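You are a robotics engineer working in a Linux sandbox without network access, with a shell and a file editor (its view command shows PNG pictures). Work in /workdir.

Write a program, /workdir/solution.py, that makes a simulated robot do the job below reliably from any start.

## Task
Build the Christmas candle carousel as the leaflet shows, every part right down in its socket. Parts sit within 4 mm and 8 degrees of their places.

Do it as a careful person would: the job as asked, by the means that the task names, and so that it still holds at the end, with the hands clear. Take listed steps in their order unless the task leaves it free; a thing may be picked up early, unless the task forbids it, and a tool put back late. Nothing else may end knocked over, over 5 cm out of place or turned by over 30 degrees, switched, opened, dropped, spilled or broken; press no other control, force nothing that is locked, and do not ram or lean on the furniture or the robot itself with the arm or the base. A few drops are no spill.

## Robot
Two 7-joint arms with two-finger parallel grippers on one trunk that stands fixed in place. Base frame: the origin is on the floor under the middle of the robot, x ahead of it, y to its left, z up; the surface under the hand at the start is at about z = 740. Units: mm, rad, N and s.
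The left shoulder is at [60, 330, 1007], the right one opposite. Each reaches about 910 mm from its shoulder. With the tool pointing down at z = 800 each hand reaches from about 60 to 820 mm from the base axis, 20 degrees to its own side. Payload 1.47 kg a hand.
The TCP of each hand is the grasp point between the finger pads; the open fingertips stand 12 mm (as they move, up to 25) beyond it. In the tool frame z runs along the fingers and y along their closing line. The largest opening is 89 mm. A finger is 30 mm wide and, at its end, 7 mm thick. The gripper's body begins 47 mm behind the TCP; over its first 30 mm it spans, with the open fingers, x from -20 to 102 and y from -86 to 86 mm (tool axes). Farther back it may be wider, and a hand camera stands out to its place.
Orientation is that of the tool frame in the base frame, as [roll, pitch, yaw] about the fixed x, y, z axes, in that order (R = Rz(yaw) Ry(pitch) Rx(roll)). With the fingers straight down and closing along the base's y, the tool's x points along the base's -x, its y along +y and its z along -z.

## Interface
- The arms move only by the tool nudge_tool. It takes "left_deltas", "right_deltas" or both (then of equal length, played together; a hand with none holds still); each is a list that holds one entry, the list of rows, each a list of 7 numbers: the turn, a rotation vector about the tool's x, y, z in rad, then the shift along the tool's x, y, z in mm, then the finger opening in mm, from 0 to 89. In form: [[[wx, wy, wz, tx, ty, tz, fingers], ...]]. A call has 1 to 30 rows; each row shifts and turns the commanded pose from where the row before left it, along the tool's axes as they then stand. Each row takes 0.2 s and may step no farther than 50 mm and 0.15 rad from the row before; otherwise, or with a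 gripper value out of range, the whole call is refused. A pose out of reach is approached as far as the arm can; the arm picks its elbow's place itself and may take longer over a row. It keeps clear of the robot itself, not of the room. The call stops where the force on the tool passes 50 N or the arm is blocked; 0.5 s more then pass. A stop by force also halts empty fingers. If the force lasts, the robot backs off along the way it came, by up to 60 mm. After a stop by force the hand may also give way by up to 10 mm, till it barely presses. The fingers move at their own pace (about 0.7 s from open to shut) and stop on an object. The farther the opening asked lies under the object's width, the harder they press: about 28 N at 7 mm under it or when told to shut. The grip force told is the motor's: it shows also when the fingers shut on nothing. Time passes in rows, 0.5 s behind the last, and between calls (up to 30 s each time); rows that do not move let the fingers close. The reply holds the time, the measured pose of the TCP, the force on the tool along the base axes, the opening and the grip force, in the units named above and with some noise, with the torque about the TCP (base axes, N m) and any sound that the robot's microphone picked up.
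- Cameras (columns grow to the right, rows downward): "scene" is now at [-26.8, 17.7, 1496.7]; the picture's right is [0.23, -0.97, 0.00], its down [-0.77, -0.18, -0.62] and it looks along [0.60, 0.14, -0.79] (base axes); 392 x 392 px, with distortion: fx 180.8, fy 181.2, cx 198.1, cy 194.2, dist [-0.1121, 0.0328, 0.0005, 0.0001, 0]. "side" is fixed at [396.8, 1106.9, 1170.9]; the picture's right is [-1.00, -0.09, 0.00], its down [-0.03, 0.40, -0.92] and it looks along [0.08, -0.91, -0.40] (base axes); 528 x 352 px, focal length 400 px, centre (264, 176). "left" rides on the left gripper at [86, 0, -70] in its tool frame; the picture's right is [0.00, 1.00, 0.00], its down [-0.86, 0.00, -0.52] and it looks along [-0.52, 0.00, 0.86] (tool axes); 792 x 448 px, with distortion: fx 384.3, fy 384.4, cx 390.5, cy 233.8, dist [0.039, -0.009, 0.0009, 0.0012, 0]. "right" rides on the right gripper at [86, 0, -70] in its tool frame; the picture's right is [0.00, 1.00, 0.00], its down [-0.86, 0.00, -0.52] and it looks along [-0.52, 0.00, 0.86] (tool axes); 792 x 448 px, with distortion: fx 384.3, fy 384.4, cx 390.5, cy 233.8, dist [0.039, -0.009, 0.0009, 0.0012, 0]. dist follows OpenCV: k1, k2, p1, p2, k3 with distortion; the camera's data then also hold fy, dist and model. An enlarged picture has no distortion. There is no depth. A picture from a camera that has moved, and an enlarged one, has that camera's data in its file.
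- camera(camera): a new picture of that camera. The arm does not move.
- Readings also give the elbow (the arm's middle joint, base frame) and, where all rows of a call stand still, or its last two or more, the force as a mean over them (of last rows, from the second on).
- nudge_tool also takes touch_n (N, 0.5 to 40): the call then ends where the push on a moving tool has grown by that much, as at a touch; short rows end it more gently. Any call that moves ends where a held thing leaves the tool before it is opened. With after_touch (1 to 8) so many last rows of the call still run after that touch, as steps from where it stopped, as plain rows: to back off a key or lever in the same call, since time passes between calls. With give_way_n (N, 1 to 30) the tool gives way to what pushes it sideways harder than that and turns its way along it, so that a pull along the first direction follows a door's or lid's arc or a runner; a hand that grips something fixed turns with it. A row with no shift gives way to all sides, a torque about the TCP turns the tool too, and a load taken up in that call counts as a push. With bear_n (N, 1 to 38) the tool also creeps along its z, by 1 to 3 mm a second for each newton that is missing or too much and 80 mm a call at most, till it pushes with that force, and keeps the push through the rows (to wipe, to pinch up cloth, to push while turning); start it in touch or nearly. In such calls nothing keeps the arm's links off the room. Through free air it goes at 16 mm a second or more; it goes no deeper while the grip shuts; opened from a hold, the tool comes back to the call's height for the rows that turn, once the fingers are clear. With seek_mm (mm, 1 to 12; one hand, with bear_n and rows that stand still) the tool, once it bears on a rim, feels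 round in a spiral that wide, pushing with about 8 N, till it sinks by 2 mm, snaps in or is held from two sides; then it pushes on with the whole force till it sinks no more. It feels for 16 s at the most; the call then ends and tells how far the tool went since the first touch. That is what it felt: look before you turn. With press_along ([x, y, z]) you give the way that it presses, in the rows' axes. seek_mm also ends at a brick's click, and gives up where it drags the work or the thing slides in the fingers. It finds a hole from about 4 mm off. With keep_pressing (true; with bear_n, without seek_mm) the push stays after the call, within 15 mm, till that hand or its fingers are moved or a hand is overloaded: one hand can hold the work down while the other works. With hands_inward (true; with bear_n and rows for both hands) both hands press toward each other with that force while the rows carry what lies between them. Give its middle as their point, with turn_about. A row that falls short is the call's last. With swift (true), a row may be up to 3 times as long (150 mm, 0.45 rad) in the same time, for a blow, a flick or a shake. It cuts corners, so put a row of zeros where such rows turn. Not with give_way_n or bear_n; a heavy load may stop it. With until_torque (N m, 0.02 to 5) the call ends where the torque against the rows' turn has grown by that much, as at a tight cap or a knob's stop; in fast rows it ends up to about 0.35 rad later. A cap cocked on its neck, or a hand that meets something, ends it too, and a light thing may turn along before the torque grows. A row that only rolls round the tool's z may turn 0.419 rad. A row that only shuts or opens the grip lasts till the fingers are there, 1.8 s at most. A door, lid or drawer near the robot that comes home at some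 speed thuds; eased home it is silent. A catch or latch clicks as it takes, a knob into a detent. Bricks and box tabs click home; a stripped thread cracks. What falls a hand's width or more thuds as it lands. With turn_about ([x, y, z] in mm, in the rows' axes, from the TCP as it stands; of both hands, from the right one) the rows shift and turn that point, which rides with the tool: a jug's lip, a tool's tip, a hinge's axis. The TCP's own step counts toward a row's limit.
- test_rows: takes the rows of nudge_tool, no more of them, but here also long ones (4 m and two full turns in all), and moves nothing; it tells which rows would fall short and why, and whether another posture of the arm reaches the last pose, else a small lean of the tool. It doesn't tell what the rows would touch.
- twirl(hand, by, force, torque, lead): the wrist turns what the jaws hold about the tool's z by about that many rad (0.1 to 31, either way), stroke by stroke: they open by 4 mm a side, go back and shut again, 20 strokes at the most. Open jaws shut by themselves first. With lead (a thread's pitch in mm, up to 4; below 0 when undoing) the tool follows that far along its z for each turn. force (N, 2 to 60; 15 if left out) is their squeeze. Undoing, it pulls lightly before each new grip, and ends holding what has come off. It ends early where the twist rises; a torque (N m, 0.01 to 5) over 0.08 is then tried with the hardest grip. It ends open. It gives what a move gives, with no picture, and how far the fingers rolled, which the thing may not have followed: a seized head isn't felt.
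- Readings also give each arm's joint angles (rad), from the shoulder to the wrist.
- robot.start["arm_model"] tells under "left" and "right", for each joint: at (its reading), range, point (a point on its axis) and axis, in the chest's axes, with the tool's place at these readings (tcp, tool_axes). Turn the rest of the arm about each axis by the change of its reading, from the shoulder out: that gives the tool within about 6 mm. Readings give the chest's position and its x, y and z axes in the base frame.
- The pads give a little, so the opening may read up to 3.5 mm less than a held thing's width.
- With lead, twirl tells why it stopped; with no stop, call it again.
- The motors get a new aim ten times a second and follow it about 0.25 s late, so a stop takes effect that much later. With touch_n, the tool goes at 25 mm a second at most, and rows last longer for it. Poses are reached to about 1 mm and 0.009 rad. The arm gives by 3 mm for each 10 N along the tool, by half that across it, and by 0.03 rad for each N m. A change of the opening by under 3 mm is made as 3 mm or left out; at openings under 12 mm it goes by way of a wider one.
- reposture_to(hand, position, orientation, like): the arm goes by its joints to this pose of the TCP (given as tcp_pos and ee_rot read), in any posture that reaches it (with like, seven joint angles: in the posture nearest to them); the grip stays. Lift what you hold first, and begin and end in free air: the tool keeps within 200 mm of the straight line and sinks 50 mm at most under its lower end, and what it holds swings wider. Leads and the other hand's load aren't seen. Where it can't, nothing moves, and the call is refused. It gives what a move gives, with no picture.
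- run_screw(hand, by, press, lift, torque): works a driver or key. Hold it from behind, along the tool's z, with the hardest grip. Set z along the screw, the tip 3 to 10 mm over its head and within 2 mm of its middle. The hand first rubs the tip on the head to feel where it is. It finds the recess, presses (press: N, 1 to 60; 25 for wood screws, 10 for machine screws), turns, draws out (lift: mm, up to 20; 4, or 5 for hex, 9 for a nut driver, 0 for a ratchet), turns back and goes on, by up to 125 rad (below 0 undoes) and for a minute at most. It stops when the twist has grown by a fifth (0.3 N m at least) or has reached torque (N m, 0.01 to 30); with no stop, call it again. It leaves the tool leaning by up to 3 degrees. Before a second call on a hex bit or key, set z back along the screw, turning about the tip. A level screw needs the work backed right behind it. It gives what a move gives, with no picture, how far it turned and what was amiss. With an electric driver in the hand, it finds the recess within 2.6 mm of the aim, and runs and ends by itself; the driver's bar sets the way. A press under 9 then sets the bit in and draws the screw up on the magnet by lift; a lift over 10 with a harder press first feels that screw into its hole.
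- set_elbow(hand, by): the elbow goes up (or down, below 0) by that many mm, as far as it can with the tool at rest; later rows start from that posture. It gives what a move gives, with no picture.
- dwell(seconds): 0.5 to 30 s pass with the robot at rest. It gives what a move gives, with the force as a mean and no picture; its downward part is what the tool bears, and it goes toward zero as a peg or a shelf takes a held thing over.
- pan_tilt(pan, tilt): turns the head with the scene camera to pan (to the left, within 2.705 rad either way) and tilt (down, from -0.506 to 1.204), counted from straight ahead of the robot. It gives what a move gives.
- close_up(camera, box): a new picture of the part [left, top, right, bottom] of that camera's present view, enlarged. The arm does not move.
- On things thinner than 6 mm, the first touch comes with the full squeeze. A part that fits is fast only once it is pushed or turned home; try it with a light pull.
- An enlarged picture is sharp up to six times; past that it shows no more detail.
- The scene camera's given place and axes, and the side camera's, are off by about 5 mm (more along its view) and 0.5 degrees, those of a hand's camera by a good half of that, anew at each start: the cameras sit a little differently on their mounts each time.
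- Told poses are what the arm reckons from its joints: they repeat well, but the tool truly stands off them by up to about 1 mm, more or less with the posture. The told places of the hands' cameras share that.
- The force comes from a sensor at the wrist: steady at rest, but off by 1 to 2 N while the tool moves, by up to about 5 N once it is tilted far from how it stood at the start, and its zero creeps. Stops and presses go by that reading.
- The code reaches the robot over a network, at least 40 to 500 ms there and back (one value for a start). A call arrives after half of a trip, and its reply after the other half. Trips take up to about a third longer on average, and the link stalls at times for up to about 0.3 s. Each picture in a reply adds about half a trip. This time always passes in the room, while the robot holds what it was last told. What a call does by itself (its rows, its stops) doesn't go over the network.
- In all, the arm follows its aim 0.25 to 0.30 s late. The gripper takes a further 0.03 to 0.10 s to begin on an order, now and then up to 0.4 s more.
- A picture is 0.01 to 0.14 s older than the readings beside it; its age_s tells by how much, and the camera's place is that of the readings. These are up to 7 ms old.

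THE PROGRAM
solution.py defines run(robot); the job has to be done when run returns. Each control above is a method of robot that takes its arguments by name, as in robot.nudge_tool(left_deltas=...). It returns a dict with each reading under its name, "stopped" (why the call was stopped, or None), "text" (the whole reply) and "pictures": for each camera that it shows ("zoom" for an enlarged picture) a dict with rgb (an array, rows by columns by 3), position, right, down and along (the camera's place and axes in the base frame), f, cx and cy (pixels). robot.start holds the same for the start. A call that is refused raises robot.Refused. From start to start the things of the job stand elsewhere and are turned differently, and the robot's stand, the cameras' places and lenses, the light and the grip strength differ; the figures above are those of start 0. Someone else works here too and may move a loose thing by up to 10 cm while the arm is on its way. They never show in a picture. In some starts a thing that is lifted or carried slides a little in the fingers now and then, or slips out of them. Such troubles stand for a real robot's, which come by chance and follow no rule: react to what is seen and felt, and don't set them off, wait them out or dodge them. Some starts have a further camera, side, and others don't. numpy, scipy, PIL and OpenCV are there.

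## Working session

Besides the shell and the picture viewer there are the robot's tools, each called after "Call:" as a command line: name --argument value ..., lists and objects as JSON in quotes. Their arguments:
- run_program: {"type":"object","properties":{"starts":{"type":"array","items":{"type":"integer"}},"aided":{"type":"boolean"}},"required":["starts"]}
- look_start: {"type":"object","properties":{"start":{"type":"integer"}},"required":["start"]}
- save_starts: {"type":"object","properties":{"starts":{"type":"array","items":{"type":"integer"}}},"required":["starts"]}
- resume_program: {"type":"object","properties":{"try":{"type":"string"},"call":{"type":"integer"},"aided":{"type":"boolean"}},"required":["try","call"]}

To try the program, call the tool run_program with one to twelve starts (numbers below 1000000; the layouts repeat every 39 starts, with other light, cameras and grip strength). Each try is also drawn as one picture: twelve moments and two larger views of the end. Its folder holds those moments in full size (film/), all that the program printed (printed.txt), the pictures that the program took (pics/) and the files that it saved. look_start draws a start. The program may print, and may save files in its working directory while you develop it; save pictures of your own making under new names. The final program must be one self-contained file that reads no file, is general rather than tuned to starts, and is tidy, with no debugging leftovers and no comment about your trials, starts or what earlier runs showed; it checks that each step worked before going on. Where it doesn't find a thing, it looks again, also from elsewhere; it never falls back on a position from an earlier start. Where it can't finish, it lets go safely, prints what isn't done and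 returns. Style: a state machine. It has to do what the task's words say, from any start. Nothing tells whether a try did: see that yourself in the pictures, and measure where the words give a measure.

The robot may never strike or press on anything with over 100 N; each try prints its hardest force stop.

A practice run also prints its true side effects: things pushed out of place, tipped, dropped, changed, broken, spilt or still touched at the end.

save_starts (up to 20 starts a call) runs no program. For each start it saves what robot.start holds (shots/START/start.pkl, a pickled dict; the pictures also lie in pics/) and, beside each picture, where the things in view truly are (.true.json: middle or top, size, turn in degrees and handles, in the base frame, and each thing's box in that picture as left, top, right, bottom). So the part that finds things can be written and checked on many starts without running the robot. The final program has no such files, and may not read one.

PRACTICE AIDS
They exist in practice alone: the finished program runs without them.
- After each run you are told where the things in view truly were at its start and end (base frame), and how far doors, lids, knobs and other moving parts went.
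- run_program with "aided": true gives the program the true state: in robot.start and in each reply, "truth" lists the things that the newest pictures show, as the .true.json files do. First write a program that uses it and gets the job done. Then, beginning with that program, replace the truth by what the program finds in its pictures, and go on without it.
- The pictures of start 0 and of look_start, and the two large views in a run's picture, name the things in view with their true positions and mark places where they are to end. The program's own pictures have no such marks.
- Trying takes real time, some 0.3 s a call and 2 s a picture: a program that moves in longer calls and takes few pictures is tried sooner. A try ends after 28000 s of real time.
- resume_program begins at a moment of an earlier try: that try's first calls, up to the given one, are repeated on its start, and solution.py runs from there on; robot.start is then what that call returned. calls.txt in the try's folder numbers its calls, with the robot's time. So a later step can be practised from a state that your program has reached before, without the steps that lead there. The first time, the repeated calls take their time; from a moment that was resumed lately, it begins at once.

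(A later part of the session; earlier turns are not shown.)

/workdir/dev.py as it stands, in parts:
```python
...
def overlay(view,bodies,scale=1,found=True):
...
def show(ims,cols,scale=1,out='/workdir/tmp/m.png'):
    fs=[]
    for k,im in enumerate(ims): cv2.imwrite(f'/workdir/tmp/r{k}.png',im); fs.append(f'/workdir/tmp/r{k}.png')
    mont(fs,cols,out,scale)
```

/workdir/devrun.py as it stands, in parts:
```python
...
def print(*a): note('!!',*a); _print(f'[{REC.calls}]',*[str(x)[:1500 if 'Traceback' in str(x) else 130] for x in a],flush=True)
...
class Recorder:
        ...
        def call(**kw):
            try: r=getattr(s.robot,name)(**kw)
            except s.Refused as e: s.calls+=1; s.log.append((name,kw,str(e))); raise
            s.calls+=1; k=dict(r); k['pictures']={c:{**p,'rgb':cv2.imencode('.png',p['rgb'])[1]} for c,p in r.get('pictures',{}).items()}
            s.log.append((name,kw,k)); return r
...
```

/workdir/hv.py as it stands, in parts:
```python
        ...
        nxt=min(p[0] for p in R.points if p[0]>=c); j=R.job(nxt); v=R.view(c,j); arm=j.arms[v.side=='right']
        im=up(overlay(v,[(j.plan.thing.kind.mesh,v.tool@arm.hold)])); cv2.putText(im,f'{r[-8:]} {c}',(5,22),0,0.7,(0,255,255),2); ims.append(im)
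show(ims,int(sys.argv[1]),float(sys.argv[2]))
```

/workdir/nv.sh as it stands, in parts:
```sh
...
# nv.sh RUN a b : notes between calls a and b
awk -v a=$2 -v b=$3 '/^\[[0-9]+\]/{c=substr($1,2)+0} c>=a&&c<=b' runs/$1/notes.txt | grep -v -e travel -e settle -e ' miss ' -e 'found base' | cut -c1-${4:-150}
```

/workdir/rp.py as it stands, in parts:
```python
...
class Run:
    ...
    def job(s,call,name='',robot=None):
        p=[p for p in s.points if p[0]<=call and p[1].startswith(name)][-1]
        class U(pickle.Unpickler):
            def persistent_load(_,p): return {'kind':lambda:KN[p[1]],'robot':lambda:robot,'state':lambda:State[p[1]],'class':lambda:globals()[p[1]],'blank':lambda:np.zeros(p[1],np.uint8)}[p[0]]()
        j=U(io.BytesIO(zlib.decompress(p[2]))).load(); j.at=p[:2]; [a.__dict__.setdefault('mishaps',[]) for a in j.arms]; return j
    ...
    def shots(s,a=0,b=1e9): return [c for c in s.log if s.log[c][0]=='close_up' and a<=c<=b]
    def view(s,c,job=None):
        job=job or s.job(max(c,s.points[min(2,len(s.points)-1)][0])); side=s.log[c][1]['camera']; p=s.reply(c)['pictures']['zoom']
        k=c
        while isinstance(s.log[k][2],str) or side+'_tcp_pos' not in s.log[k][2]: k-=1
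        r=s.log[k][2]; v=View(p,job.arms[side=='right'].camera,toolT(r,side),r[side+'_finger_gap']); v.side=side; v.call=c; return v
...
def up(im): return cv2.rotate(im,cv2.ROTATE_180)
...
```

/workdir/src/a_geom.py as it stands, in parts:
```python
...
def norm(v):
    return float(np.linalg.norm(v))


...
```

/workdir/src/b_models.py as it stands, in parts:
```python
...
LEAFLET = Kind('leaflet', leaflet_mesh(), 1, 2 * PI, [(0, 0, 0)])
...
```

View /workdir/tmp/m.png

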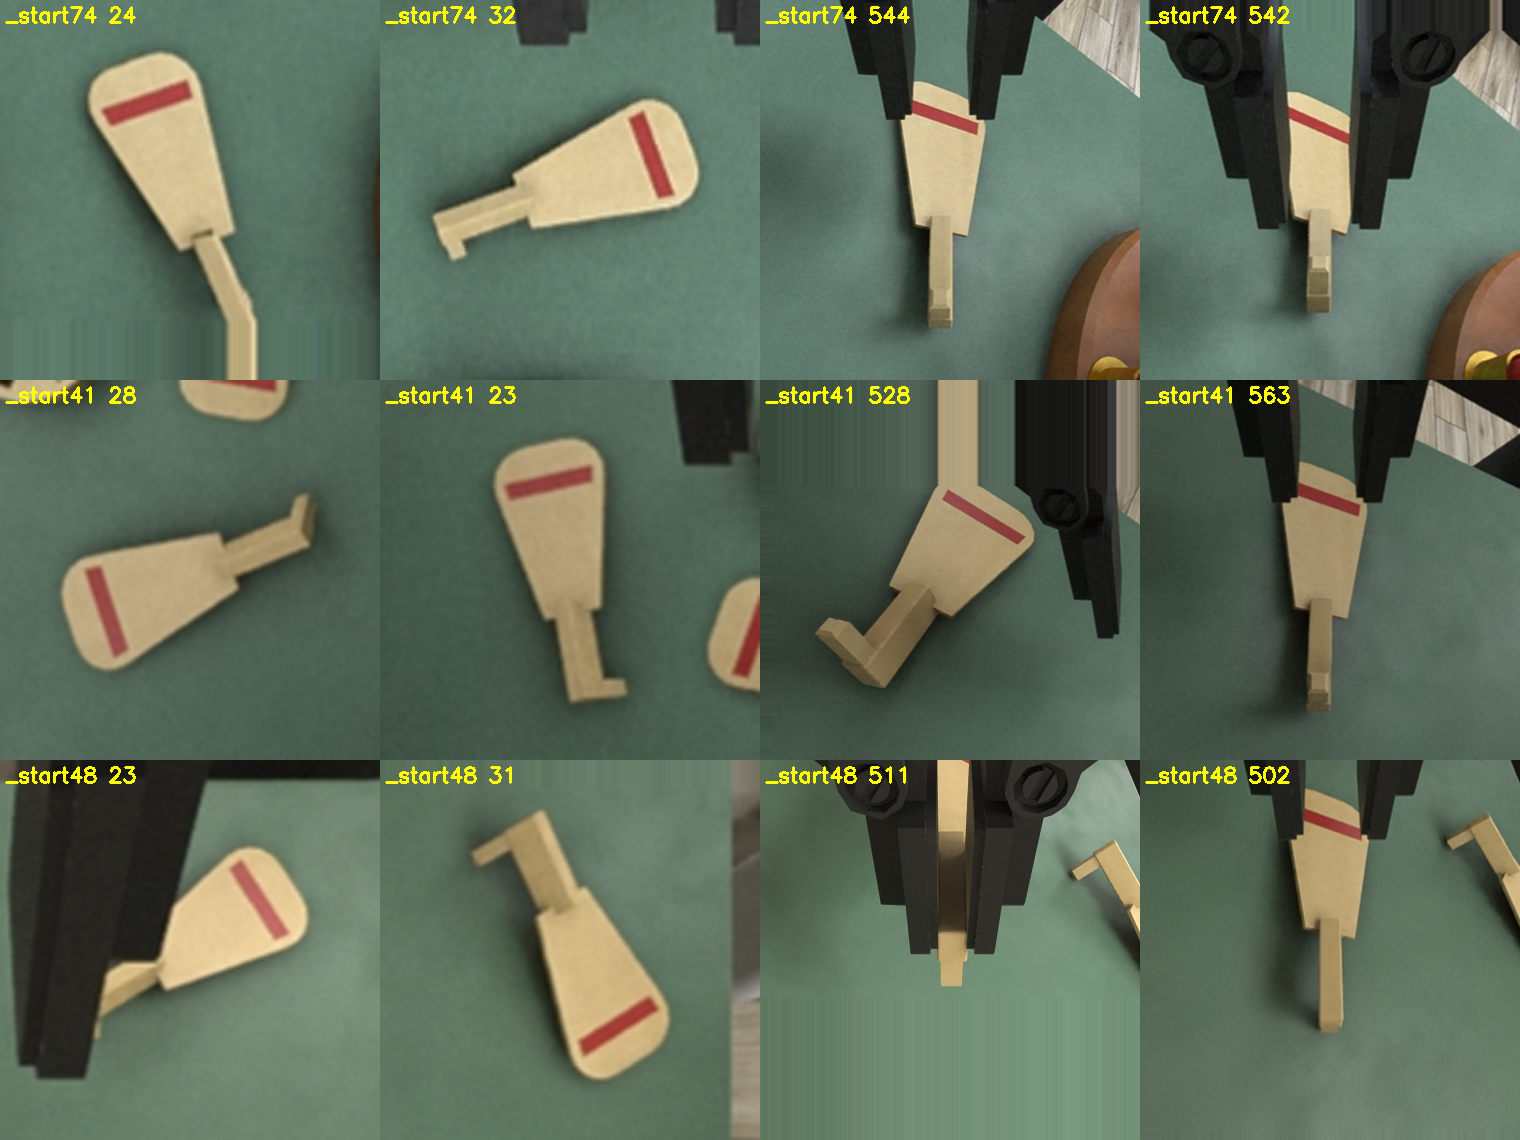

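```bash
cd /workdir && sed -i 's/c=substr($1,2)+0}/c=substr($1,2)+0} 0/; s/ 0 c>=a/ c>=a/' nv.sh && cat nv.sh && python - <<'E'
import re
L=open('/workdir/runs/025_start56/notes.txt').read().split('\n')
i=[k for k,l in enumerate(L) if l.startswith('[562]')][0]
print('\n'.join(l[:140] for l in L[i-30:i] if 'travel' not in l))
E
./nv.sh 025_start59 470 501; ./nv.sh 025_start59 665 690
```

```text
#!/bin/bash
# nv.sh RUN a b : notes between calls a and b
awk -v a=$2 -v b=$3 '/^\[[0-9]+\]/{c=substr($1,2)+0} c>=a&&c<=b' runs/$1/notes.txt | grep -v -e travel -e settle -e ' miss ' -e 'found base' | cut -c1-${4:-150}
   found hub at [612, 155, 942] [-0.15  1.13 -0.69] [ 1.  -0.2  0.2] z 930.86 0.99 0.99 188
   settle 2 [ 0.14 -0.11 -0.49] 0.0082
   found hub at [611, 156, 941] [0.41 1.03 0.3 ] [ 6.  -2.  -0.1] z 931.16 0.95 0.99 550
   miss [-1.63 -0.07  2.44]
   settle 11 [ 0.02 -0.39 -0.43] 0.0059
   found hub at [612, 156, 941] [ 0.3   0.18 -0.01] [-1.3 -0.4 -0.5] z 931.14 0.96 1.0 520
   miss [0.34 0.16 0.05]
   in 0 [ 1.05  0.66 15.24] [0.3 0.2 1.3] stopped in row 5 
   press [ 1.91  1.14 14.6 ] [ 0.5 -0.1  2.6] stopped in row 9 
   seek [ 0.88  3.87 13.82] [ 0.1 -0.5  6.8] None
   slid? 0.53 0.56 0.61 0.62 [-0.7  0.8  5.8]
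   hold [ 0.27 -0.4  -0.54] [ 0.7 -0.  -0.2] 0.53 0.56 0.93 70
   found hub at [612, 157, 941] [-0.71 -0.46  0.51] [-0.4  0.2  2.8] z 931.65 0.97 1.0 194
   settle 9 [ 0.2   0.18 -0.33] 0.0052
   found hub at [611, 156, 942] [ 0.52 -0.03 -0.44] [-0.8 -0.3 -0.5] z 931.21 0.97 1.0 512
   miss [ 0.64 -0.2   0.55]
   settle 3 [ 0.19 -0.04 -0.24] 0.0026
   found hub at [612, 156, 941] [-0.02 -0.18 -0.34] [-0.2  0.1 -0.1] z 930.87 1.0 0.99 495
   miss [-0.09 -0.17  0.52]
   in 1 [ 1.19  0.32 15.8 ] [0.3 0.8 1.1] stopped in row 5 
   press [ 1.02  0.42 14.95] [0.2 0.  2. ] stopped in row 9 
   seek [-3.86 -0.56 14.44] [-0.3 -0.5  7.7] None
   slid? 0.47 0.44 0.66 0.78 [ 1.8  1.6 -9. ]
   hold [-6.34  0.68 10.49] [ -0.2 -13.8   0.3] 0.66 0.78 1.0 53
   found hub at [612, 156, 941] [-0.97  1.23  0.45] [-1.  -0.1  0. ] z 931.32 0.94 1.0 190
   settle 2 [-0.07 -0.01 -0.17] 0.0052
   found hub at [611, 158, 941] [ 0.09 -0.48 -0.15] [-1.4  0.3 -0.1] z 931.17 1.0 0.98 447
   miss [ 0.11 -0.09 -0.19]
   in 2 [0.72 0.26 3.12] [0.6 0.7 1.1] stopped in row 13
   press [1.83 1.37 2.14] [0.5 0.6 2.1] stopped in row 8 
[501] RECOVER t=1000 real=1603
[666] SET_DOWN t=1356 real=2160
   down [ 0.15  0.   -3.64] [ 0.2 -0.4  0.6] stopped in row 8 
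[670] RELEASE t=1364 real=2170
   found vane at [520, 104, 745] [-0.01  0.41  0.26] [0.6 0.1 1. ] z 752.33 0.75 0.93 490
[675] CHOOSE t=1370 real=2177
[675] PICK t=1370 real=2184
   plan vane at [520, 104, 746] left  lean 0 cost 4.1
   found vane at [520, 104, 746] [-5.72 -6.43  0.39] [ 0.1 -0.8 -5.6] z 752.72 0.15 0.0 448
!! PICK: the vane at [520, 104, 746] is not where it was
[686] RECOVER t=1388 real=2201
[688] SURVEY t=1393 real=2204
   posture [-0.15 -0.    0.15  0.    0.   -0.   -0.01]
   review vane at [520, 104, 746] [-5.2  1.5 -0.6] 0.09 0.0
   review tree at [657, 226, 818] [ 0.1 -0.   1.4] 0.72 0.68
   review tree at [624, 268, 818] [-0.  -0.   1.4] 0.76 0.66
   scene leaflet at [990, 164, 871]; base at [630, 237, 761]; turntable at [629, 238, 852]*; cross at [630, 236, 889]*; post rack at [725, 423, 748]; 
```

```bash
cd /workdir && python - <<'E'
L=open('/workdir/runs/025_start56/notes.txt').read().split('\n')
i=[k for k,l in enumerate(L) if l.startswith('[562]')][0]
print('\n'.join(l[:140] for l in L[i-48:i-29] if 'travel' not in l and 'settle' not in l))
L=open('/workdir/runs/025_start59/notes.txt').read().split('\n')
i=[k for k,l in enumerate(L) if l.startswith('[501]')][0]
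print('-----59'); print('\n'.join(l[:140] for l in L[i-58:i+18] if 'travel' not in l and 'settle' not in l and 'miss' not in l and 'found hub' not in l))
from rp import *
print(Run('025_start56').shots(480,560)); print(Run('025_start59').shots(420,501))
E
```

```text
[488] CHOOSE t=821 real=1327
[488] PICK t=821 real=1329
   plan vane at [688, -97, 763] left  lean 30 cost 4.9
   found vane at [688, -97, 763] [-0.69  0.48  0.29] [-0.4  1.5 -0.5] z 763.89 0.9 0.97 308
   down [-0.2   0.68 -0.29] [-0.8 -0.7  0.9] None
   grip 8.0 7.9 28.4 [-1.3 -0.5  1. ]
   drawn 0.02 0.18
   lifted 8.0 [-1.  -1.   0.1] 0.4
   slid? 0.61 0.59 0.77 0.83 [ 0.  -0.1  1.7]
   hold [ 2.   -0.13 -1.15] [ 0.5  4.2 -0.4] 0.77 0.83 0.94 66
[509] CARRY t=858 real=1361
[512] INSERT t=866 real=1370
   slid? 0.63 0.74 0.74 0.85 [0.2 0.2 0.9]
   hold [ 1.97  0.39 -1.62] [-0.5  2.7  0.3] 0.74 0.85 1.0 69
   found hub at [612, 155, 942] [-0.15  1.13 -0.69] [ 1.  -0.2  0.2] z 930.86 0.99 0.99 188
-----59
[442] CARRY t=848 real=1289
[445] INSERT t=856 real=1297
   hold [-0.48  0.02  0.68] [-0.  -0.2  0.1] 0.9 0.81 0.97 148
   in 0 [-0.54  0.56 -1.08] [-0.2 -0.1  1.4] stopped in row 15
[451] RELEASE t=866 real=1316
   found vane at [558, 229, 946] [-0.06 -0.12  0.28] [ 0.2 -1.9 -0.2] z 948.91 0.96 0.93 146
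   seated vane 2 [0.05 0.11 0.29] [ 0.   1.9 -0.1]
[454] CHOOSE t=869 real=1323
[454] PICK t=869 real=1328
   plan vane at [799, 37, 747] left  lean 30 cost 4.1
   found vane at [799, 37, 747] [ 0.44 -1.44  0.89] [-0.7 -1.1 -0.3] z 754.44 0.91 0.97 254
   down [-0.17  0.49 -0.46] [-0.7 -0.4  0.3] None
   grip 8.2 7.9 27.8 [-0.7 -0.5  0.3]
   lifted 8.2 [-0.9 -0.3  0. ] 0.3
   slid? 0.74 0.73 1.0 0.89 [ 1.3  1.8 -3.8]
   hold [-4.23 -0.03  3.67] [ 0.1 -7.8 -0. ] 1.0 0.89 0.76 25
[466] CARRY t=893 real=1351
[469] INSERT t=902 real=1362
   slid? 0.68 0.61 0.84 0.77 [-0.2  0.   2.2]
   hold [ 0.8  -0.01 -2.08] [ 0.1  0.  -0.1] 0.84 0.77 0.97 37
   in 0 [ 0.71 -0.23 10.34] [-0.4 -0.3  1.5] stopped in row 8 
   press [ 1.07 -0.32  9.51] [-0.3 -0.4  2.2] stopped in row 9 
   seek [5.38 1.47 7.89] [-0.3  0.3  8.2] None
   slid? 0.76 0.7 0.85 0.9 [-0.1  0.8  5.3]
   hold [-0.34 -0.05 -0.02] [ 0.1 -0.2 -0.2] 0.76 0.7 1.0 37
   in 1 [ 0.3  -0.38 10.56] [-0.4 -0.3  1.4] stopped in row 9 
   press [ 0.75 -1.14  9.88] [-0.3  0.   2.3] stopped in row 9 
   seek [ 4.61 -2.56  8.45] [-0.2  0.3  8.4] None
   slid? 0.5 0.44 0.83 0.79 [0.5 1.9 4.3]
   hold [ 3.57 -0.07 -4.65] [0.1 7.  0.3] 0.83 0.79 1.0 54
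   in 2 [-0.97 -0.59 16.95] [-0.3 -0.3  1.1] stopped in row 4 
   press [-0.87 -0.57 16.58] [-0.6 -0.3  2. ] stopped in row 9 
   seek [-0.46 -0.04 15.76] [-0.4  0.3  8.3] None
   slid? 0.61 0.6 0.62 0.56 [-0.4 -1.3 -1.9]
   hold [-0.07  0.04 -0.04] [-0.1 -0.3  0.1] 0.61 0.6 0.97 51
!! INSERT: the vane does not find its seat
[501] RECOVER t=1000 real=1603
[502] SURVEY t=1006 real=1606
   review tree at [658, 225, 818] [-0.1 -0.  -1.3] 0.67 0.71
   scene leaflet at [991, 164, 871]; base at [630, 237, 761]; turntable at [629, 236, 852]*; cross at [629, 236, 889]*; post rack at [725, 4
[528] CARRY t=1056 real=1775
[481, 482, 484, 488, 496, 498, 509, 513, 514, 517, 529, 532, 535, 536, 546, 550, 553, 556, 557, 560]
[423, 427, 433, 435, 442, 446, 447, 450, 454, 458, 460, 466, 470, 471, 473, 476, 479, 480, 485, 488, 491, 492, 494, 497, 500, 501]
```

```bash
cd /workdir && python - <<'E'
import re,glob,numpy as np
for f in sorted(glob.glob('runs/02[345]_*/notes.txt')):
    plan='';c=''
    for l in open(f):
        if l.startswith('['): c=' '.join(l.split()[:2])
        if l.startswith('   plan'): plan=re.sub(r' at \[.*\]','',l.strip()[5:])
        if l.startswith('   hold'):
            v=[float(x) for x in re.findall(r'-?\d+\.?\d*',l)]
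            if np.linalg.norm(v[:3])>2.2 or np.linalg.norm(v[3:6])>3.5: print(f[5:16],c,plan,l.strip()[5:])
E
```

```text
023_start31 [540] PICK vane right  lean 0 cost 3.5 [ 0.41 -0.23 -6.59] [0.8 1.3 0.1] 0.71 0.72 0.92 86
023_start9/ [578] PICK vane right  lean 0 cost 5.3 [-0.86 -0.15  2.2 ] [ 1.1 -2.9  0.2] 0.87 0.75 0.91 97
025_start41 [33] PICK turntable left  lean 10 cost 0.6 [-1.35  0.1   2.03] [ 0.1 -0.  -0.2] 0.85 0.87 0.97 805
025_start47 [257] INSERT tree left  lean 60 cost 7.0 [-0.82  1.39  0.19] [-0.1  5.   0.8] 0.83 0.8 0.33 304
025_start48 [86] PICK tree left  lean -20 cost 2.7 [-2.89  0.01  2.21] [ 0.1 -0.1 -0.1] 0.92 0.93 0.85 410
025_start48 [134] PICK post left  lean 0 cost 0.9 [-1.11  0.47  3.79] [-0.2  0.6  0.6] 0.88 0.84 0.97 448
025_start48 [160] PICK post left  lean -10 cost 1.0 [-0.59  0.54  2.88] [-0.3  0.4  0.2] 0.83 0.84 0.91 434
025_start48 [189] PICK post left  lean 0 cost 1.0 [-0.62  0.22  2.11] [-0.1  0.1  0.2] 0.87 0.84 0.98 446
025_start48 [215] PICK post left  lean 0 cost 0.8 [-1.18  0.79  2.25] [-0.4  0.1 -0. ] 0.86 0.85 0.93 450
025_start48 [269] PICK candle left  lean -10 cost 1.2 [-2.07 -0.48  2.76] [ 0.7 -1.3  0.1] 0.94 0.95 0.95 301
025_start48 [302] PICK candle left  lean -20 cost 1.2 [-3.59 -0.26  4.02] [ 0.3 -1.  -0.3] 0.94 0.95 0.99 290
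025_start48 [328] PICK candle left  lean -10 cost 1.1 [-3.09  0.13  3.86] [ 0.  -0.5  0.4] 0.92 0.9 0.99 301
025_start48 [355] PICK candle left  lean -10 cost 1.2 [-1.61 -0.54  2.43] [ 0.6 -0.1 -0.5] 0.98 0.92 0.99 303
025_start48 [485] INSERT vane right  lean 30 cost 4.6 [-1.7   0.16  1.64] [-0.3 -1.8 -0.1] 0.92 0.88 1.0 50
025_start54 [128] PICK tree right  lean -20 cost 2.9 [-0.91 -0.11  2.01] [ 0.1  0.4 -0.5] 0.92 0.94 0.92 422
025_start54 [298] INSERT cross left  lean 0 cost 1.6 [0.55 0.1  2.27] [ 0.1  2.9 -0.1] 0.66 0.6 0.9 452
025_start54 [694] PICK vane right relay lean -30 cost 9.2 [ -0.88   3.78 -13.75] [ 0.  19.7 -0.1] 0.43 0.54 0.82 192
025_start56 [213] PICK post left  lean 10 cost 1.1 [-2.59  0.79  0.06] [-0.5 -0.9  0. ] 0.91 0.89 0.91 511
025_start56 [296] PICK candle left  lean -10 cost 1.9 [ 2.82 -0.53 -0.07] [0.6 2.1 0. ] 0.91 0.88 0.97 322
025_start56 [444] INSERT vane right  lean 20 cost 3.2 [-1.39  0.03  1.78] [ 0.1 -3.2 -0.6] 0.96 0.91 0.97 70
025_start56 [488] PICK vane left  lean 30 cost 4.9 [ 2.   -0.13 -1.15] [ 0.5  4.2 -0.4] 0.77 0.83 0.94 66
025_start56 [512] INSERT vane left  lean 30 cost 4.9 [ 1.97  0.39 -1.62] [-0.5  2.7  0.3] 0.74 0.85 1.0 69
025_start56 [512] INSERT vane left  lean 30 cost 4.9 [-6.34  0.68 10.49] [ -0.2 -13.8   0.3] 0.66 0.78 1.0 53
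025_start58 [191] PICK post left  lean -10 cost 1.1 [1.58 0.69 1.63] [-0.4  1.6  0. ] 0.86 0.81 0.99 433
025_start58 [221] PICK post left  lean 10 cost 1.1 [-2.04 -0.41  1.6 ] [ 0.2 -0.6 -0.2] 0.84 0.87 0.88 512
025_start58 [246] PICK post left  lean 10 cost 1.0 [-2.48 -0.44  0.8 ] [ 0.2 -0.9  0.1] 0.82 0.84 0.98 504
025_start58 [346] PICK candle left  lean -10 cost 1.3 [-2.85  0.28  1.91] [-0.5 -0.5 -0.3] 0.97 0.95 0.99 307
025_start58 [410] PICK candle left  lean -10 cost 1.5 [-2.12 -0.6   1.83] [ 0.6 -1.  -0.1] 0.95 0.93 0.98 307
025_start58 [533] INSERT vane right  lean 30 cost 4.6 [ 0.44 -0.05  0.13] [-0.1 -6.8  0.1] 0.96 0.85 1.0 23
025_start59 [454] PICK vane left  lean 30 cost 4.1 [-4.23 -0.03  3.67] [ 0.1 -7.8 -0. ] 1.0 0.89 0.76 25
025_start59 [469] INSERT vane left  lean 30 cost 4.1 [ 0.8  -0.01 -2.08] [ 0.1  0.  -0.1] 0.84 0.77 0.97 37
025_start59 [469] INSERT vane left  lean 30 cost 4.1 [ 3.57 -0.07 -4.65] [0.1 7.  0.3] 0.83 0.79 1.0 54
025_start59 [530] INSERT vane left  lean 30 cost 4.1 [0.28 0.07 4.33] [-0.2  8.6  0.1] 0.94 0.86 0.93 48
025_start63 [246] PICK post left  lean 10 cost 0.9 [-2.15 -1.06  0.84] [ 0.6 -0.7  0.1] 0.91 0.91 0.96 515
025_start74 [747] PICK vane right relay lean 20 cost 9.3 [ 0.74 -0.11 -2.37] [ 2.6  2.3 -0.1] 0.88 0.83 1.0 172
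025_start76 [33] PICK turntable left  lean 0 cost 0.5 [ 2.23 -0.29 -0.86] [ 0.1  0.5 -0. ] 0.79 0.76 0.91 853
025_start76 [142] PICK post left  lean 0 cost 1.0 [-3.15 -0.82  1.78] [ 0.4 -0.9 -0.3] 0.89 0.85 0.9 456
025_start76 [210] PICK post left  lean -10 cost 1.0 [-2.73  0.21  2.17] [-0.2 -0.7 -0.1] 0.88 0.87 0.9 425
025_start76 [237] PICK post left  lean 10 cost 0.8 [-3.29  0.05  0.68] [-0.1 -0.9  0.1] 0.88 0.84 0.98 500
025_start76 [329] PICK candle left  lean -10 cost 1.2 [-1.56  0.38  1.73] [-0.5 -0.8  0.1] 0.94 0.92 0.97 306
025_start76 [391] PICK candle left  lean -10 cost 1.3 [-1.99 -0.81  1.87] [ 0.8 -0.7  0.2] 0.97 0.91 0.99 307
```

```bash
cd /workdir && cat > st.py <<'E'
"""st.py PREFIX: insertion statistics"""
import re,glob,sys,collections,numpy as np
S=collections.defaultdict(collections.Counter); ex=[]
for f in sorted(glob.glob(f'runs/{sys.argv[1]}*/notes.txt')):
    plan='';seq=''
    for l in open(f):
        if l.startswith('   plan'): plan=l.split()[1]; seq=''
        if l.startswith('   in '): seq+='i'
        if l.startswith('   press'): seq+='p'
        if l.startswith('   seek'): seq+='s'
        if 'RELEASE t=' in l and seq:
            S[plan][seq]+=1
            if 's' in seq: ex.append(f'{f[5:].split("/")[0][-7:]}{l.split()[0]}{plan}:{seq}')
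            seq=''
for k in S: print(k,dict(S[k]))
print(*ex)
E
python st.py 025; ./nv.sh 025_start58 562 620 | grep -v scene; ./nv.sh 025_start47 150 282 | grep -v scene
```

```text
turntable {'i': 13}
tree {'i': 35, 'ipsips': 1}
post {'i': 42, 'ips': 1, 'ip': 1}
cross {'ii': 11}
candle {'i': 40, 'ip': 2, 'ips': 3}
hub {'i': 12}
vane {'i': 52, 'ip': 2, 'ipsip': 1, 'ipsipsip': 1, 'ips': 2, 'ipsipsipsipsi': 1}
start41[764]vane:ipsip start45[248]post:ips start47[276]tree:ipsips start56[366]candle:ips start56[562]vane:ipsipsip start56[735]vane:ips start58[548]vane:ips start59[367]candle:ips start59[556]vane:ipsipsipsipsi start74[412]candle:ips
[562] RECOVER t=1068 real=1629
[564] SURVEY t=1072 real=1631
   review cross at [628, 138, 888] [ 0.3 -0.9  5.5] 0.42 0.78
   review tree at [643, 109, 816] [ 0.   0.1 -1.6] 0.5 0.56
   review tree at [599, 137, 818] [0.  0.2 1.8] 0.68 0.71
[592] CHOOSE t=1123 real=1793
[592] PICK t=1123 real=1797
   plan hub at [631, 129, 941] left  lean -45 cost 3.9
   found hub at [631, 129, 941] [-0.01  0.03 -1.4 ] [-0.3 -0.5  0.3] z 930.05 0.96 0.98 260
   around vane at [569, 96, 947] 0.58 0.17
   down [-0.21 -0.2   0.94] [-0.7 -0.3  1. ] None
   grip 55.9 56.1 22.0 [-0.5  0.   1. ]
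   lifted 55.9 [-0.4  0.   0.3] 0.8
   hold [-0.75  0.13  0.71] [-0.8 -0.3  0.1] 0.99 0.99 0.99 507
[605] CARRY t=1175 real=1826
[606] INSERT t=1177 real=1828
   hold [-0.03 -0.01  0.03] [-0.2  0.  -0.2] 1.0 0.99 0.99 510
   found cross at [628, 138, 888] [ 0.54 -0.18  2.11] [-0.  -0.  -0.1] z 884.25 0.59 0.94 461
   around vane at [569, 96, 947] 0.01 0.12
   around vane at [688, 90, 946] 0.0 0.09
   found cross at [629, 138, 890] [-0.3  -0.61 -0.54] [ 0.1 -0.4  0.3] z 883.71 0.52 0.96 626
   found cross at [628, 137, 890] [ 0.35 -0.39 -0.18] [ 0.  -0.1  0.2] z 883.53 0.5 0.96 615
   found cross at [629, 137, 890] [ 0.32 -0.08 -0.2 ] [-0.1 -0.1  0.3] z 883.34 0.49 0.96 618
   in 0 [ 0.15  0.53 -0.79] [-0.2 -0.4  1.9] stopped in row 15
[617] RELEASE t=1192 real=1857
   found cross at [629, 137, 889] [ 0.57 -0.32  2.61] [ 1.   1.6 -0.7] z 885.95 0.51 0.92 461
   found hub at [631, 135, 943] [ 0.27 -4.7  -3.09] [ 5.7  0.2 -0.2] z 930.13 0.91 1.0 259
   seated hub None [-2.83 -3.85 -2.99] [ 4.5 -3.5  0.1]
!! RELEASE: the hub at [631, 130, 940] does not sit right
[620] RECOVER t=1195 real=1865
[158] RELEASE t=256 real=533
   found turntable at [628, 75, 852] [-1.08 -0.74 -0.2 ] [-2.1  2.1 -0.1] z 759.27 0.83 0.94 580
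   found tree at [654, 97, 818] [-0.27 -0.33  0.34] [-0.4  0.9 -0.6] z 788.52 0.81 0.93 186
   seated tree 0 [-0.44  0.02  0.33] [ 0.5  0.9 -0. ]
[161] CHOOSE t=258 real=539
[161] PICK t=258 real=543
   plan tree at [845, -3, 770] right  lean 45 cost 6.0
   found tree at [845, -3, 770] [-0.04 -0.42  0.14] [-0.   0.  -0.9] z 740.23 0.52 0.77 192
!! PICK: the tree at [845, -3, 770] is not where it was
[169] RECOVER t=275 real=553
[171] SURVEY t=280 real=555
   review post at [751, 312, 813] [ 0.1  0.1 -0.3] 0.68 1.0
   review tree at [633, 49, 821] [ 0.1 -0.1 -1.2] 0.69 0.83
[200] CHOOSE t=323 real=616
[200] PICK t=323 real=617
   plan tree at [845, -4, 770] right  lean 45 cost 5.5
   found tree at [845, -4, 770] [ 0.09 -0.51 -0.23] [ 0.1  0.1 -1.3] z 740.09 0.6 0.65 193
!! PICK: the tree at [845, -4, 770] is not where it was
[204] RECOVER t=344 real=628
[206] SURVEY t=347 real=629
   review tree at [634, 48, 817] [0.  0.1 1.5] 0.64 0.78
   review tree at [655, 98, 819] [-0.2  0.2  0.1] 0.68 0.85
[237] CHOOSE t=393 real=687
[237] PICK t=393 real=700
   plan tree at [844, -3, 770] left  lean 60 cost 7.0
   found tree at [844, -3, 770] [-2.46 -0.95  0.04] [-0.  -0.   2.6] z 740.21 0.63 0.75 156
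   down [ 0.13  0.13 -0.02] [ 0.2 -0.7  0. ] None
   grip 25.9 27.0 16.6 [ 0.  -0.8  0. ]
   lifted 25.9 [ 0.1 -0.9 -0.4] 0.4
   slid? 0.7 0.64 0.77 0.8 [-0.5  0.9 -4. ]
   hold [ 0.54  0.43 -0.93] [-0.6 -0.4 -0.5] 0.7 0.64 0.7 323
[252] CARRY t=437 real=726
[257] INSERT t=448 real=735
   slid? 0.73 0.69 0.83 0.8 [-0.3  0.2  6.7]
   hold [-0.33  0.32 -0.19] [-0.1 -0.7 -0.5] 0.73 0.69 0.71 322
   found turntable at [631, 79, 852] [-0.6  -1.02  0.71] [-0.   1.2  4.7] z 760.32 0.8 0.84 464
   found turntable at [632, 79, 853] [ 0.58  0.12 -0.34] [-0.3 -0.6 -0.5] z 759.98 0.76 0.87 525
   in 0 [ 0.09 -0.37  6.09] [ 0.3 -0.7  0.6] stopped in row 6 
   press [-0.01 -0.47  5.83] [-0.1 -0.6  0.3] stopped in row 7 
   seek [6.69 3.77 3.92] [-6.9  3.5 10. ] None
   slid? 0.66 0.64 0.83 0.8 [-2.7  0.6 -0.9]
   hold [-0.82  1.39  0.19] [-0.1  5.   0.8] 0.83 0.8 0.33 304
   found turntable at [632, 79, 852] [ 0.59 -0.21 -0.37] [ -0.4  -1.7 -12.3] z 759.61 0.85 0.79 507
   found turntable at [630, 79, 852] [ 0.29 -0.09  0.05] [-0.3 -0.4 -0.2] z 759.66 0.87 0.91 517
   in 1 [ 0.42 -0.2   5.47] [ 0.4 -0.8  0.1] stopped in row 6 
   press [0.59 0.42 5.33] [ 0.  -0.3  0.7] stopped in row 6 
   seek [-3.5   4.32  2.48] [-1.8 -1.1  7.1] None
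[276] RELEASE t=506 real=830
   found turntable at [629, 79, 852] [ 2.4  -2.55  0.37] [ 1.1  0.7 -3.9] z 760.04 0.88 0.93 448
   found tree at [607, 94, 820] [ 0.33 -0.08 -5.13] [-2.5 -3.9 -0.2] z 785.55 0.7 0.0 169
!! RELEASE: the tree at [607, 94, 820] is not where it was
[280] RECOVER t=510 real=847
[282] SURVEY t=517 real=851
   posture [-0.17 -0.    0.17  0.    0.    0.   -0.  ]
   posture [-0.35 -0.    0.34 -0.    0.01  0.   -0.01]
   review turntable at [635, 72, 852] [-2.3  2.3  0.6] 0.68 0.85
   review tree at [627, 42, 818] [0.  0.1 1.2] 0.59 0.78
   review tree at [660, 85, 821] [-0.1  0.1 -1.5] 0.65 0.76
   review tree at [607, 92, 821] [-0.1 -0.2 -2.8] 0.48 0.0
```

```bash
cd /workdir && ./nv.sh 025_start58 255 330 | grep -v -e scene -e 'found post' -e down -e grip -e lifted -e drawn| cut -c1-125 | tail -42; cat > ov.py <<'E'
"""ov.py cols scale RUN:call,call.. overlay of the whole scene (next checkpoint) on pictures"""
from rp import *
ims=[]
for a in sys.argv[3:]:
    r,cs=a.split(':'); R=Run(*r.split('+'))
    for c in map(int,cs.split(',')):
        nxt=min(p[0] for p in R.points if p[0]>=c); j=R.job(nxt); v=R.view(c,j); arm=j.arms[v.side=='right']
        b=[(t.kind.mesh,v.tool@arm.hold if t is arm.held else t.pose) for t in j.scene.things if t.kind is not LEAFLET]
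        im=up(overlay(v,b)); cv2.putText(im,f'{r[-8:]} {c}',(5,22),0,0.7,(0,255,255),2); ims.append(im)
show(ims,int(sys.argv[1]),float(sys.argv[2]))
E
python - <<'E'
from rp import *
print(Run('025_start58').shots(255,345),Run('025_start58').shots(600,620)); print(Run('025_start47').shots(160,282))
E
```

```text
[259] CARRY t=500 real=814
[262] INSERT t=505 real=819
   hold [-0.17 -0.44  0.16] [0.2 0.  0.1] 0.84 0.86 0.97 519
   in 0 [-0.27  0.65 -0.57] [ 0.  -0.1  0.7] stopped in row 13
[270] RELEASE t=517 real=838
   seated post 0 [ 0.1  -0.26  0.69] [ 0.1 -0.3  0. ]
[273] CHOOSE t=520 real=846
[273] PICK t=520 real=851
   plan cross at [577, 470, 744] left  lean 0 cost 1.6
   found cross at [577, 470, 744] [-0.72  0.06  0.7 ] [-0.  -0.1  0.1] z 739.12 0.76 1.0 684
   slid? 0.61 0.56 0.61 0.56 [-0. -0.  0.]
   hold [-0.02 -0.17  0.26] [-0.3 -0.1 -0.2] 0.61 0.56 0.97 578
[282] CARRY t=536 real=869
[285] INSERT t=542 real=874
   slid? 0.51 0.46 0.51 0.46 [ 0.  -0.   1.5]
   hold [ 0.06  0.04 -0.1 ] [-0.1  0.1 -0. ] 0.51 0.46 0.94 576
   found turntable at [629, 137, 852] [-0.08 -0.22  1.99] [-0.1  0.3 -0.8] z 761.37 0.66 0.68 892
   in 0 [ 0.11 -0.02 -0.81] [-0.1 -0.1 -0.1] None
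   centre [-0.3  0.2 -0.1] None
   in 0 [-0.14 -0.88  0.11] [-0.4  0.1  0.8] stopped in row 14
[302] RELEASE t=580 real=961
   found cross at [630, 137, 889] [-0.36  0.15 -0.17] [-0.1 -0.4 -0.2] z 883.18 0.73 0.97 670
   seated cross 0 [-0.37  0.13 -0.17] [-0.1 -0.4 -0.2]
[305] CHOOSE t=584 real=967
[305] PICK t=584 real=981
   plan candle at [738, 293, 784] left  lean 0 cost 2.8
   found candle at [738, 293, 784] [-0.18 -0.21 -0.22] [ 0.6  0.8 -6.2] z 745.64 0.89 0.98 116
   hold [-0.73 -0.36  1.78] [ 0.3  0.4 -0.4] 0.96 0.96 0.99 317
[318] CARRY t=610 real=1004
[318] SET_DOWN t=610 real=1004
[324] RELEASE t=623 real=1019
   found candle at [449, -163, 777] [ 0.01  0.03 -0.29] [ 0.1  0.1 11.4] z 738.57 0.91 0.98 138
[327] CHOOSE t=626 real=1023
[327] PICK t=626 real=1029
   plan candle at [449, -163, 777] left  lean 0 cost 2.6
   found candle at [449, -163, 777] [-0.42  0.48 -0.36] [  0.    0.1 -10.7] z 738.2 0.95 0.99 141
   hold [ 0.29  0.03 -0.12] [-0.2  0.2 -0.1] 0.95 0.97 0.99 305
[259, 263, 264, 269, 273, 276, 282, 286, 287, 289, 291, 301, 305, 309, 318, 327, 329, 336, 339, 340, 342] [605, 607, 608, 612, 614, 616, 620]
[161, 169, 177, 180, 182, 185, 187, 190, 193, 195, 198, 200, 204, 212, 215, 217, 220, 223, 226, 229, 232, 235, 237, 244, 252, 258, 259, 263, 266, 269, 270, 272, 275, 280]
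```

```bash
cd /workdir && ./nv.sh 025_start58 336 562 | grep -e PICK -e 'found cross' -e 'found hub' -e ' in ' -e seated -e plan -e press -e seek| cut -c1-115 | head -70; python ov.py 2 1 025_start58:305,607,620 025_start47:169,258,275
```

```text
   in 0 [-0.22 -0.15  0.12] [0.1 0.  0.7] stopped in row 16
   seated candle 3 [ 0.03  0.05 -0.07] [ 0.1  0.3 -0. ]
[346] PICK t=660 real=1077
   plan candle at [754, 250, 784] left  lean -10 cost 1.3
   in 0 [-0.05 -0.23  0.43] [-0.4  0.1  0.4] stopped in row 16
   seated candle 2 [ 0.1   0.26 -0.69] [ 0.2 -0.8  0. ]
[375] PICK t=714 real=1148
   plan candle at [708, 380, 784] left  lean -10 cost 1.2
   in 0 [ 0.01  0.06 -0.15] [ 0.  -0.2  0.8] stopped in row 16
   seated candle 0 [ 0.02 -0.17 -0.98] [-0.2 -0.6 -0. ]
[410] PICK t=770 real=1212
   plan candle at [723, 337, 784] left  lean -10 cost 1.5
   in 0 [ 0.47 -0.78 -0.23] [ 0.  -0.3  0.8] stopped in row 15
   seated candle 1 [ 0.08 -0.42  0.61] [ 0.3  0.4 -0. ]
[435] PICK t=819 real=1276
   plan hub at [487, -393, 748] right  lean 20 cost 1.9
   found hub at [487, -393, 748] [ 1.21 -1.16  0.45] [ 0.1 -0.1  0.2] z 738.68 1.0 0.98 313
   found cross at [629, 137, 889] [-0.59  0.91  0.25] [-0.1  1.   0. ] z 882.86 0.81 0.99 495
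   found cross at [628, 138, 889] [ 0.2  -0.01 -0.46] [-0.5  0.4  0. ] z 882.4 0.82 0.99 431
   in 0 [ 0.06  0.16 -0.23] [-1.   1.5  0.5] stopped in row 14
   found cross at [629, 138, 888] [ 0.21 -0.41  0.25] [ 0.9 -0.8  0. ] z 882.65 0.84 0.97 543
   found hub at [629, 137, 940] [0.78 0.87 0.02] [-0.5 -0.1  0. ] z 929.97 0.98 0.96 332
   seated hub 0 [1.09 0.43 0.01] [-0.5  0.2  0. ]
[461] PICK t=866 real=1339
   plan vane at [670, -159, 762] right  lean 20 cost 3.4
   found hub at [630, 138, 940] [-0.36  0.27  0.9 ] [ 0.1 -0.1  0. ] z 930.87 1.0 0.97 250
   found hub at [629, 138, 941] [ 0.39  0.12 -1.01] [-0.1 -0.2 -0. ] z 929.86 0.99 0.99 643
   in 0 [-0.31  0.16 -2.56] [-1.2  1.1  2.3] None
   found hub at [630, 138, 940] [-1.42 -0.84  0.32] [ 2.8 -3.3 -0.3] z 930.19 0.99 0.99 246
   seated vane 3 [-0.04  0.13  0.48] [ 0.6  3.3 -0. ]
[487] PICK t=914 real=1403
   plan vane at [485, -62, 745] left  lean 0 cost 4.7
   found hub at [628, 137, 940] [ 0.8  -0.38 -0.14] [-0.5 -1.3  0.7] z 930.04 0.99 1.0 86
   found hub at [628, 136, 940] [-0.27  0.22 -0.  ] [ 0.1  0.4 -0.8] z 930.04 1.0 0.93 222
   found hub at [628, 137, 940] [ 0.17 -0.07 -0.07] [ 0.  -0.   0.1] z 929.97 1.0 0.91 239
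   in 0 [-0.11  0.25 -1.44] [-0.3 -0.5  4. ] None
   found hub at [628, 137, 940] [ 0.64 -0.48  0.73] [2.6 4.7 0.4] z 930.7 0.98 0.98 139
   seated vane 5 [-0.36 -0.83 -0.49] [-1.8  2.7 -0.3]
[514] PICK t=962 real=1471
   plan vane at [578, -370, 746] right  lean 30 cost 4.6
   found hub at [630, 136, 941] [-1.43  0.05 -0.78] [-1.7  0.1 -0.8] z 929.92 0.96 0.98 164
   found hub at [628, 136, 940] [0.4  1.   0.14] [1.9 0.3 0.1] z 930.07 0.98 0.98 465
   found hub at [629, 137, 940] [0.16 0.02 0.32] [ 0. -0. -0.] z 930.38 1.0 1.0 452
   in 0 [ 0.7  -0.35  6.67] [-0.7  0.6 -0.1] stopped in row 11
   press [ 1.13 -0.01  6.49] [-0.5  0.7  0.5] stopped in row 9 
   seek [2.8  5.93 0.07] [-0.8  0.5  0.4] stopped in row 3 (right hand): it sank and bears again, or is held from t
   found hub at [629, 137, 940] [ 1.64 -7.27  0.3 ] [0.3 0.3 1.4] z 930.68 0.9 0.97 152
   seated vane 4 [0.1  0.1  0.46] [ 0.3 -0.8 -0.2]
[551] PICK t=1035 real=1607
   plan vane at [771, -347, 746] right relay lean -20 cost 6.2
!! PICK: the fingers did not shut on the vane at [772, -348, 746]
```

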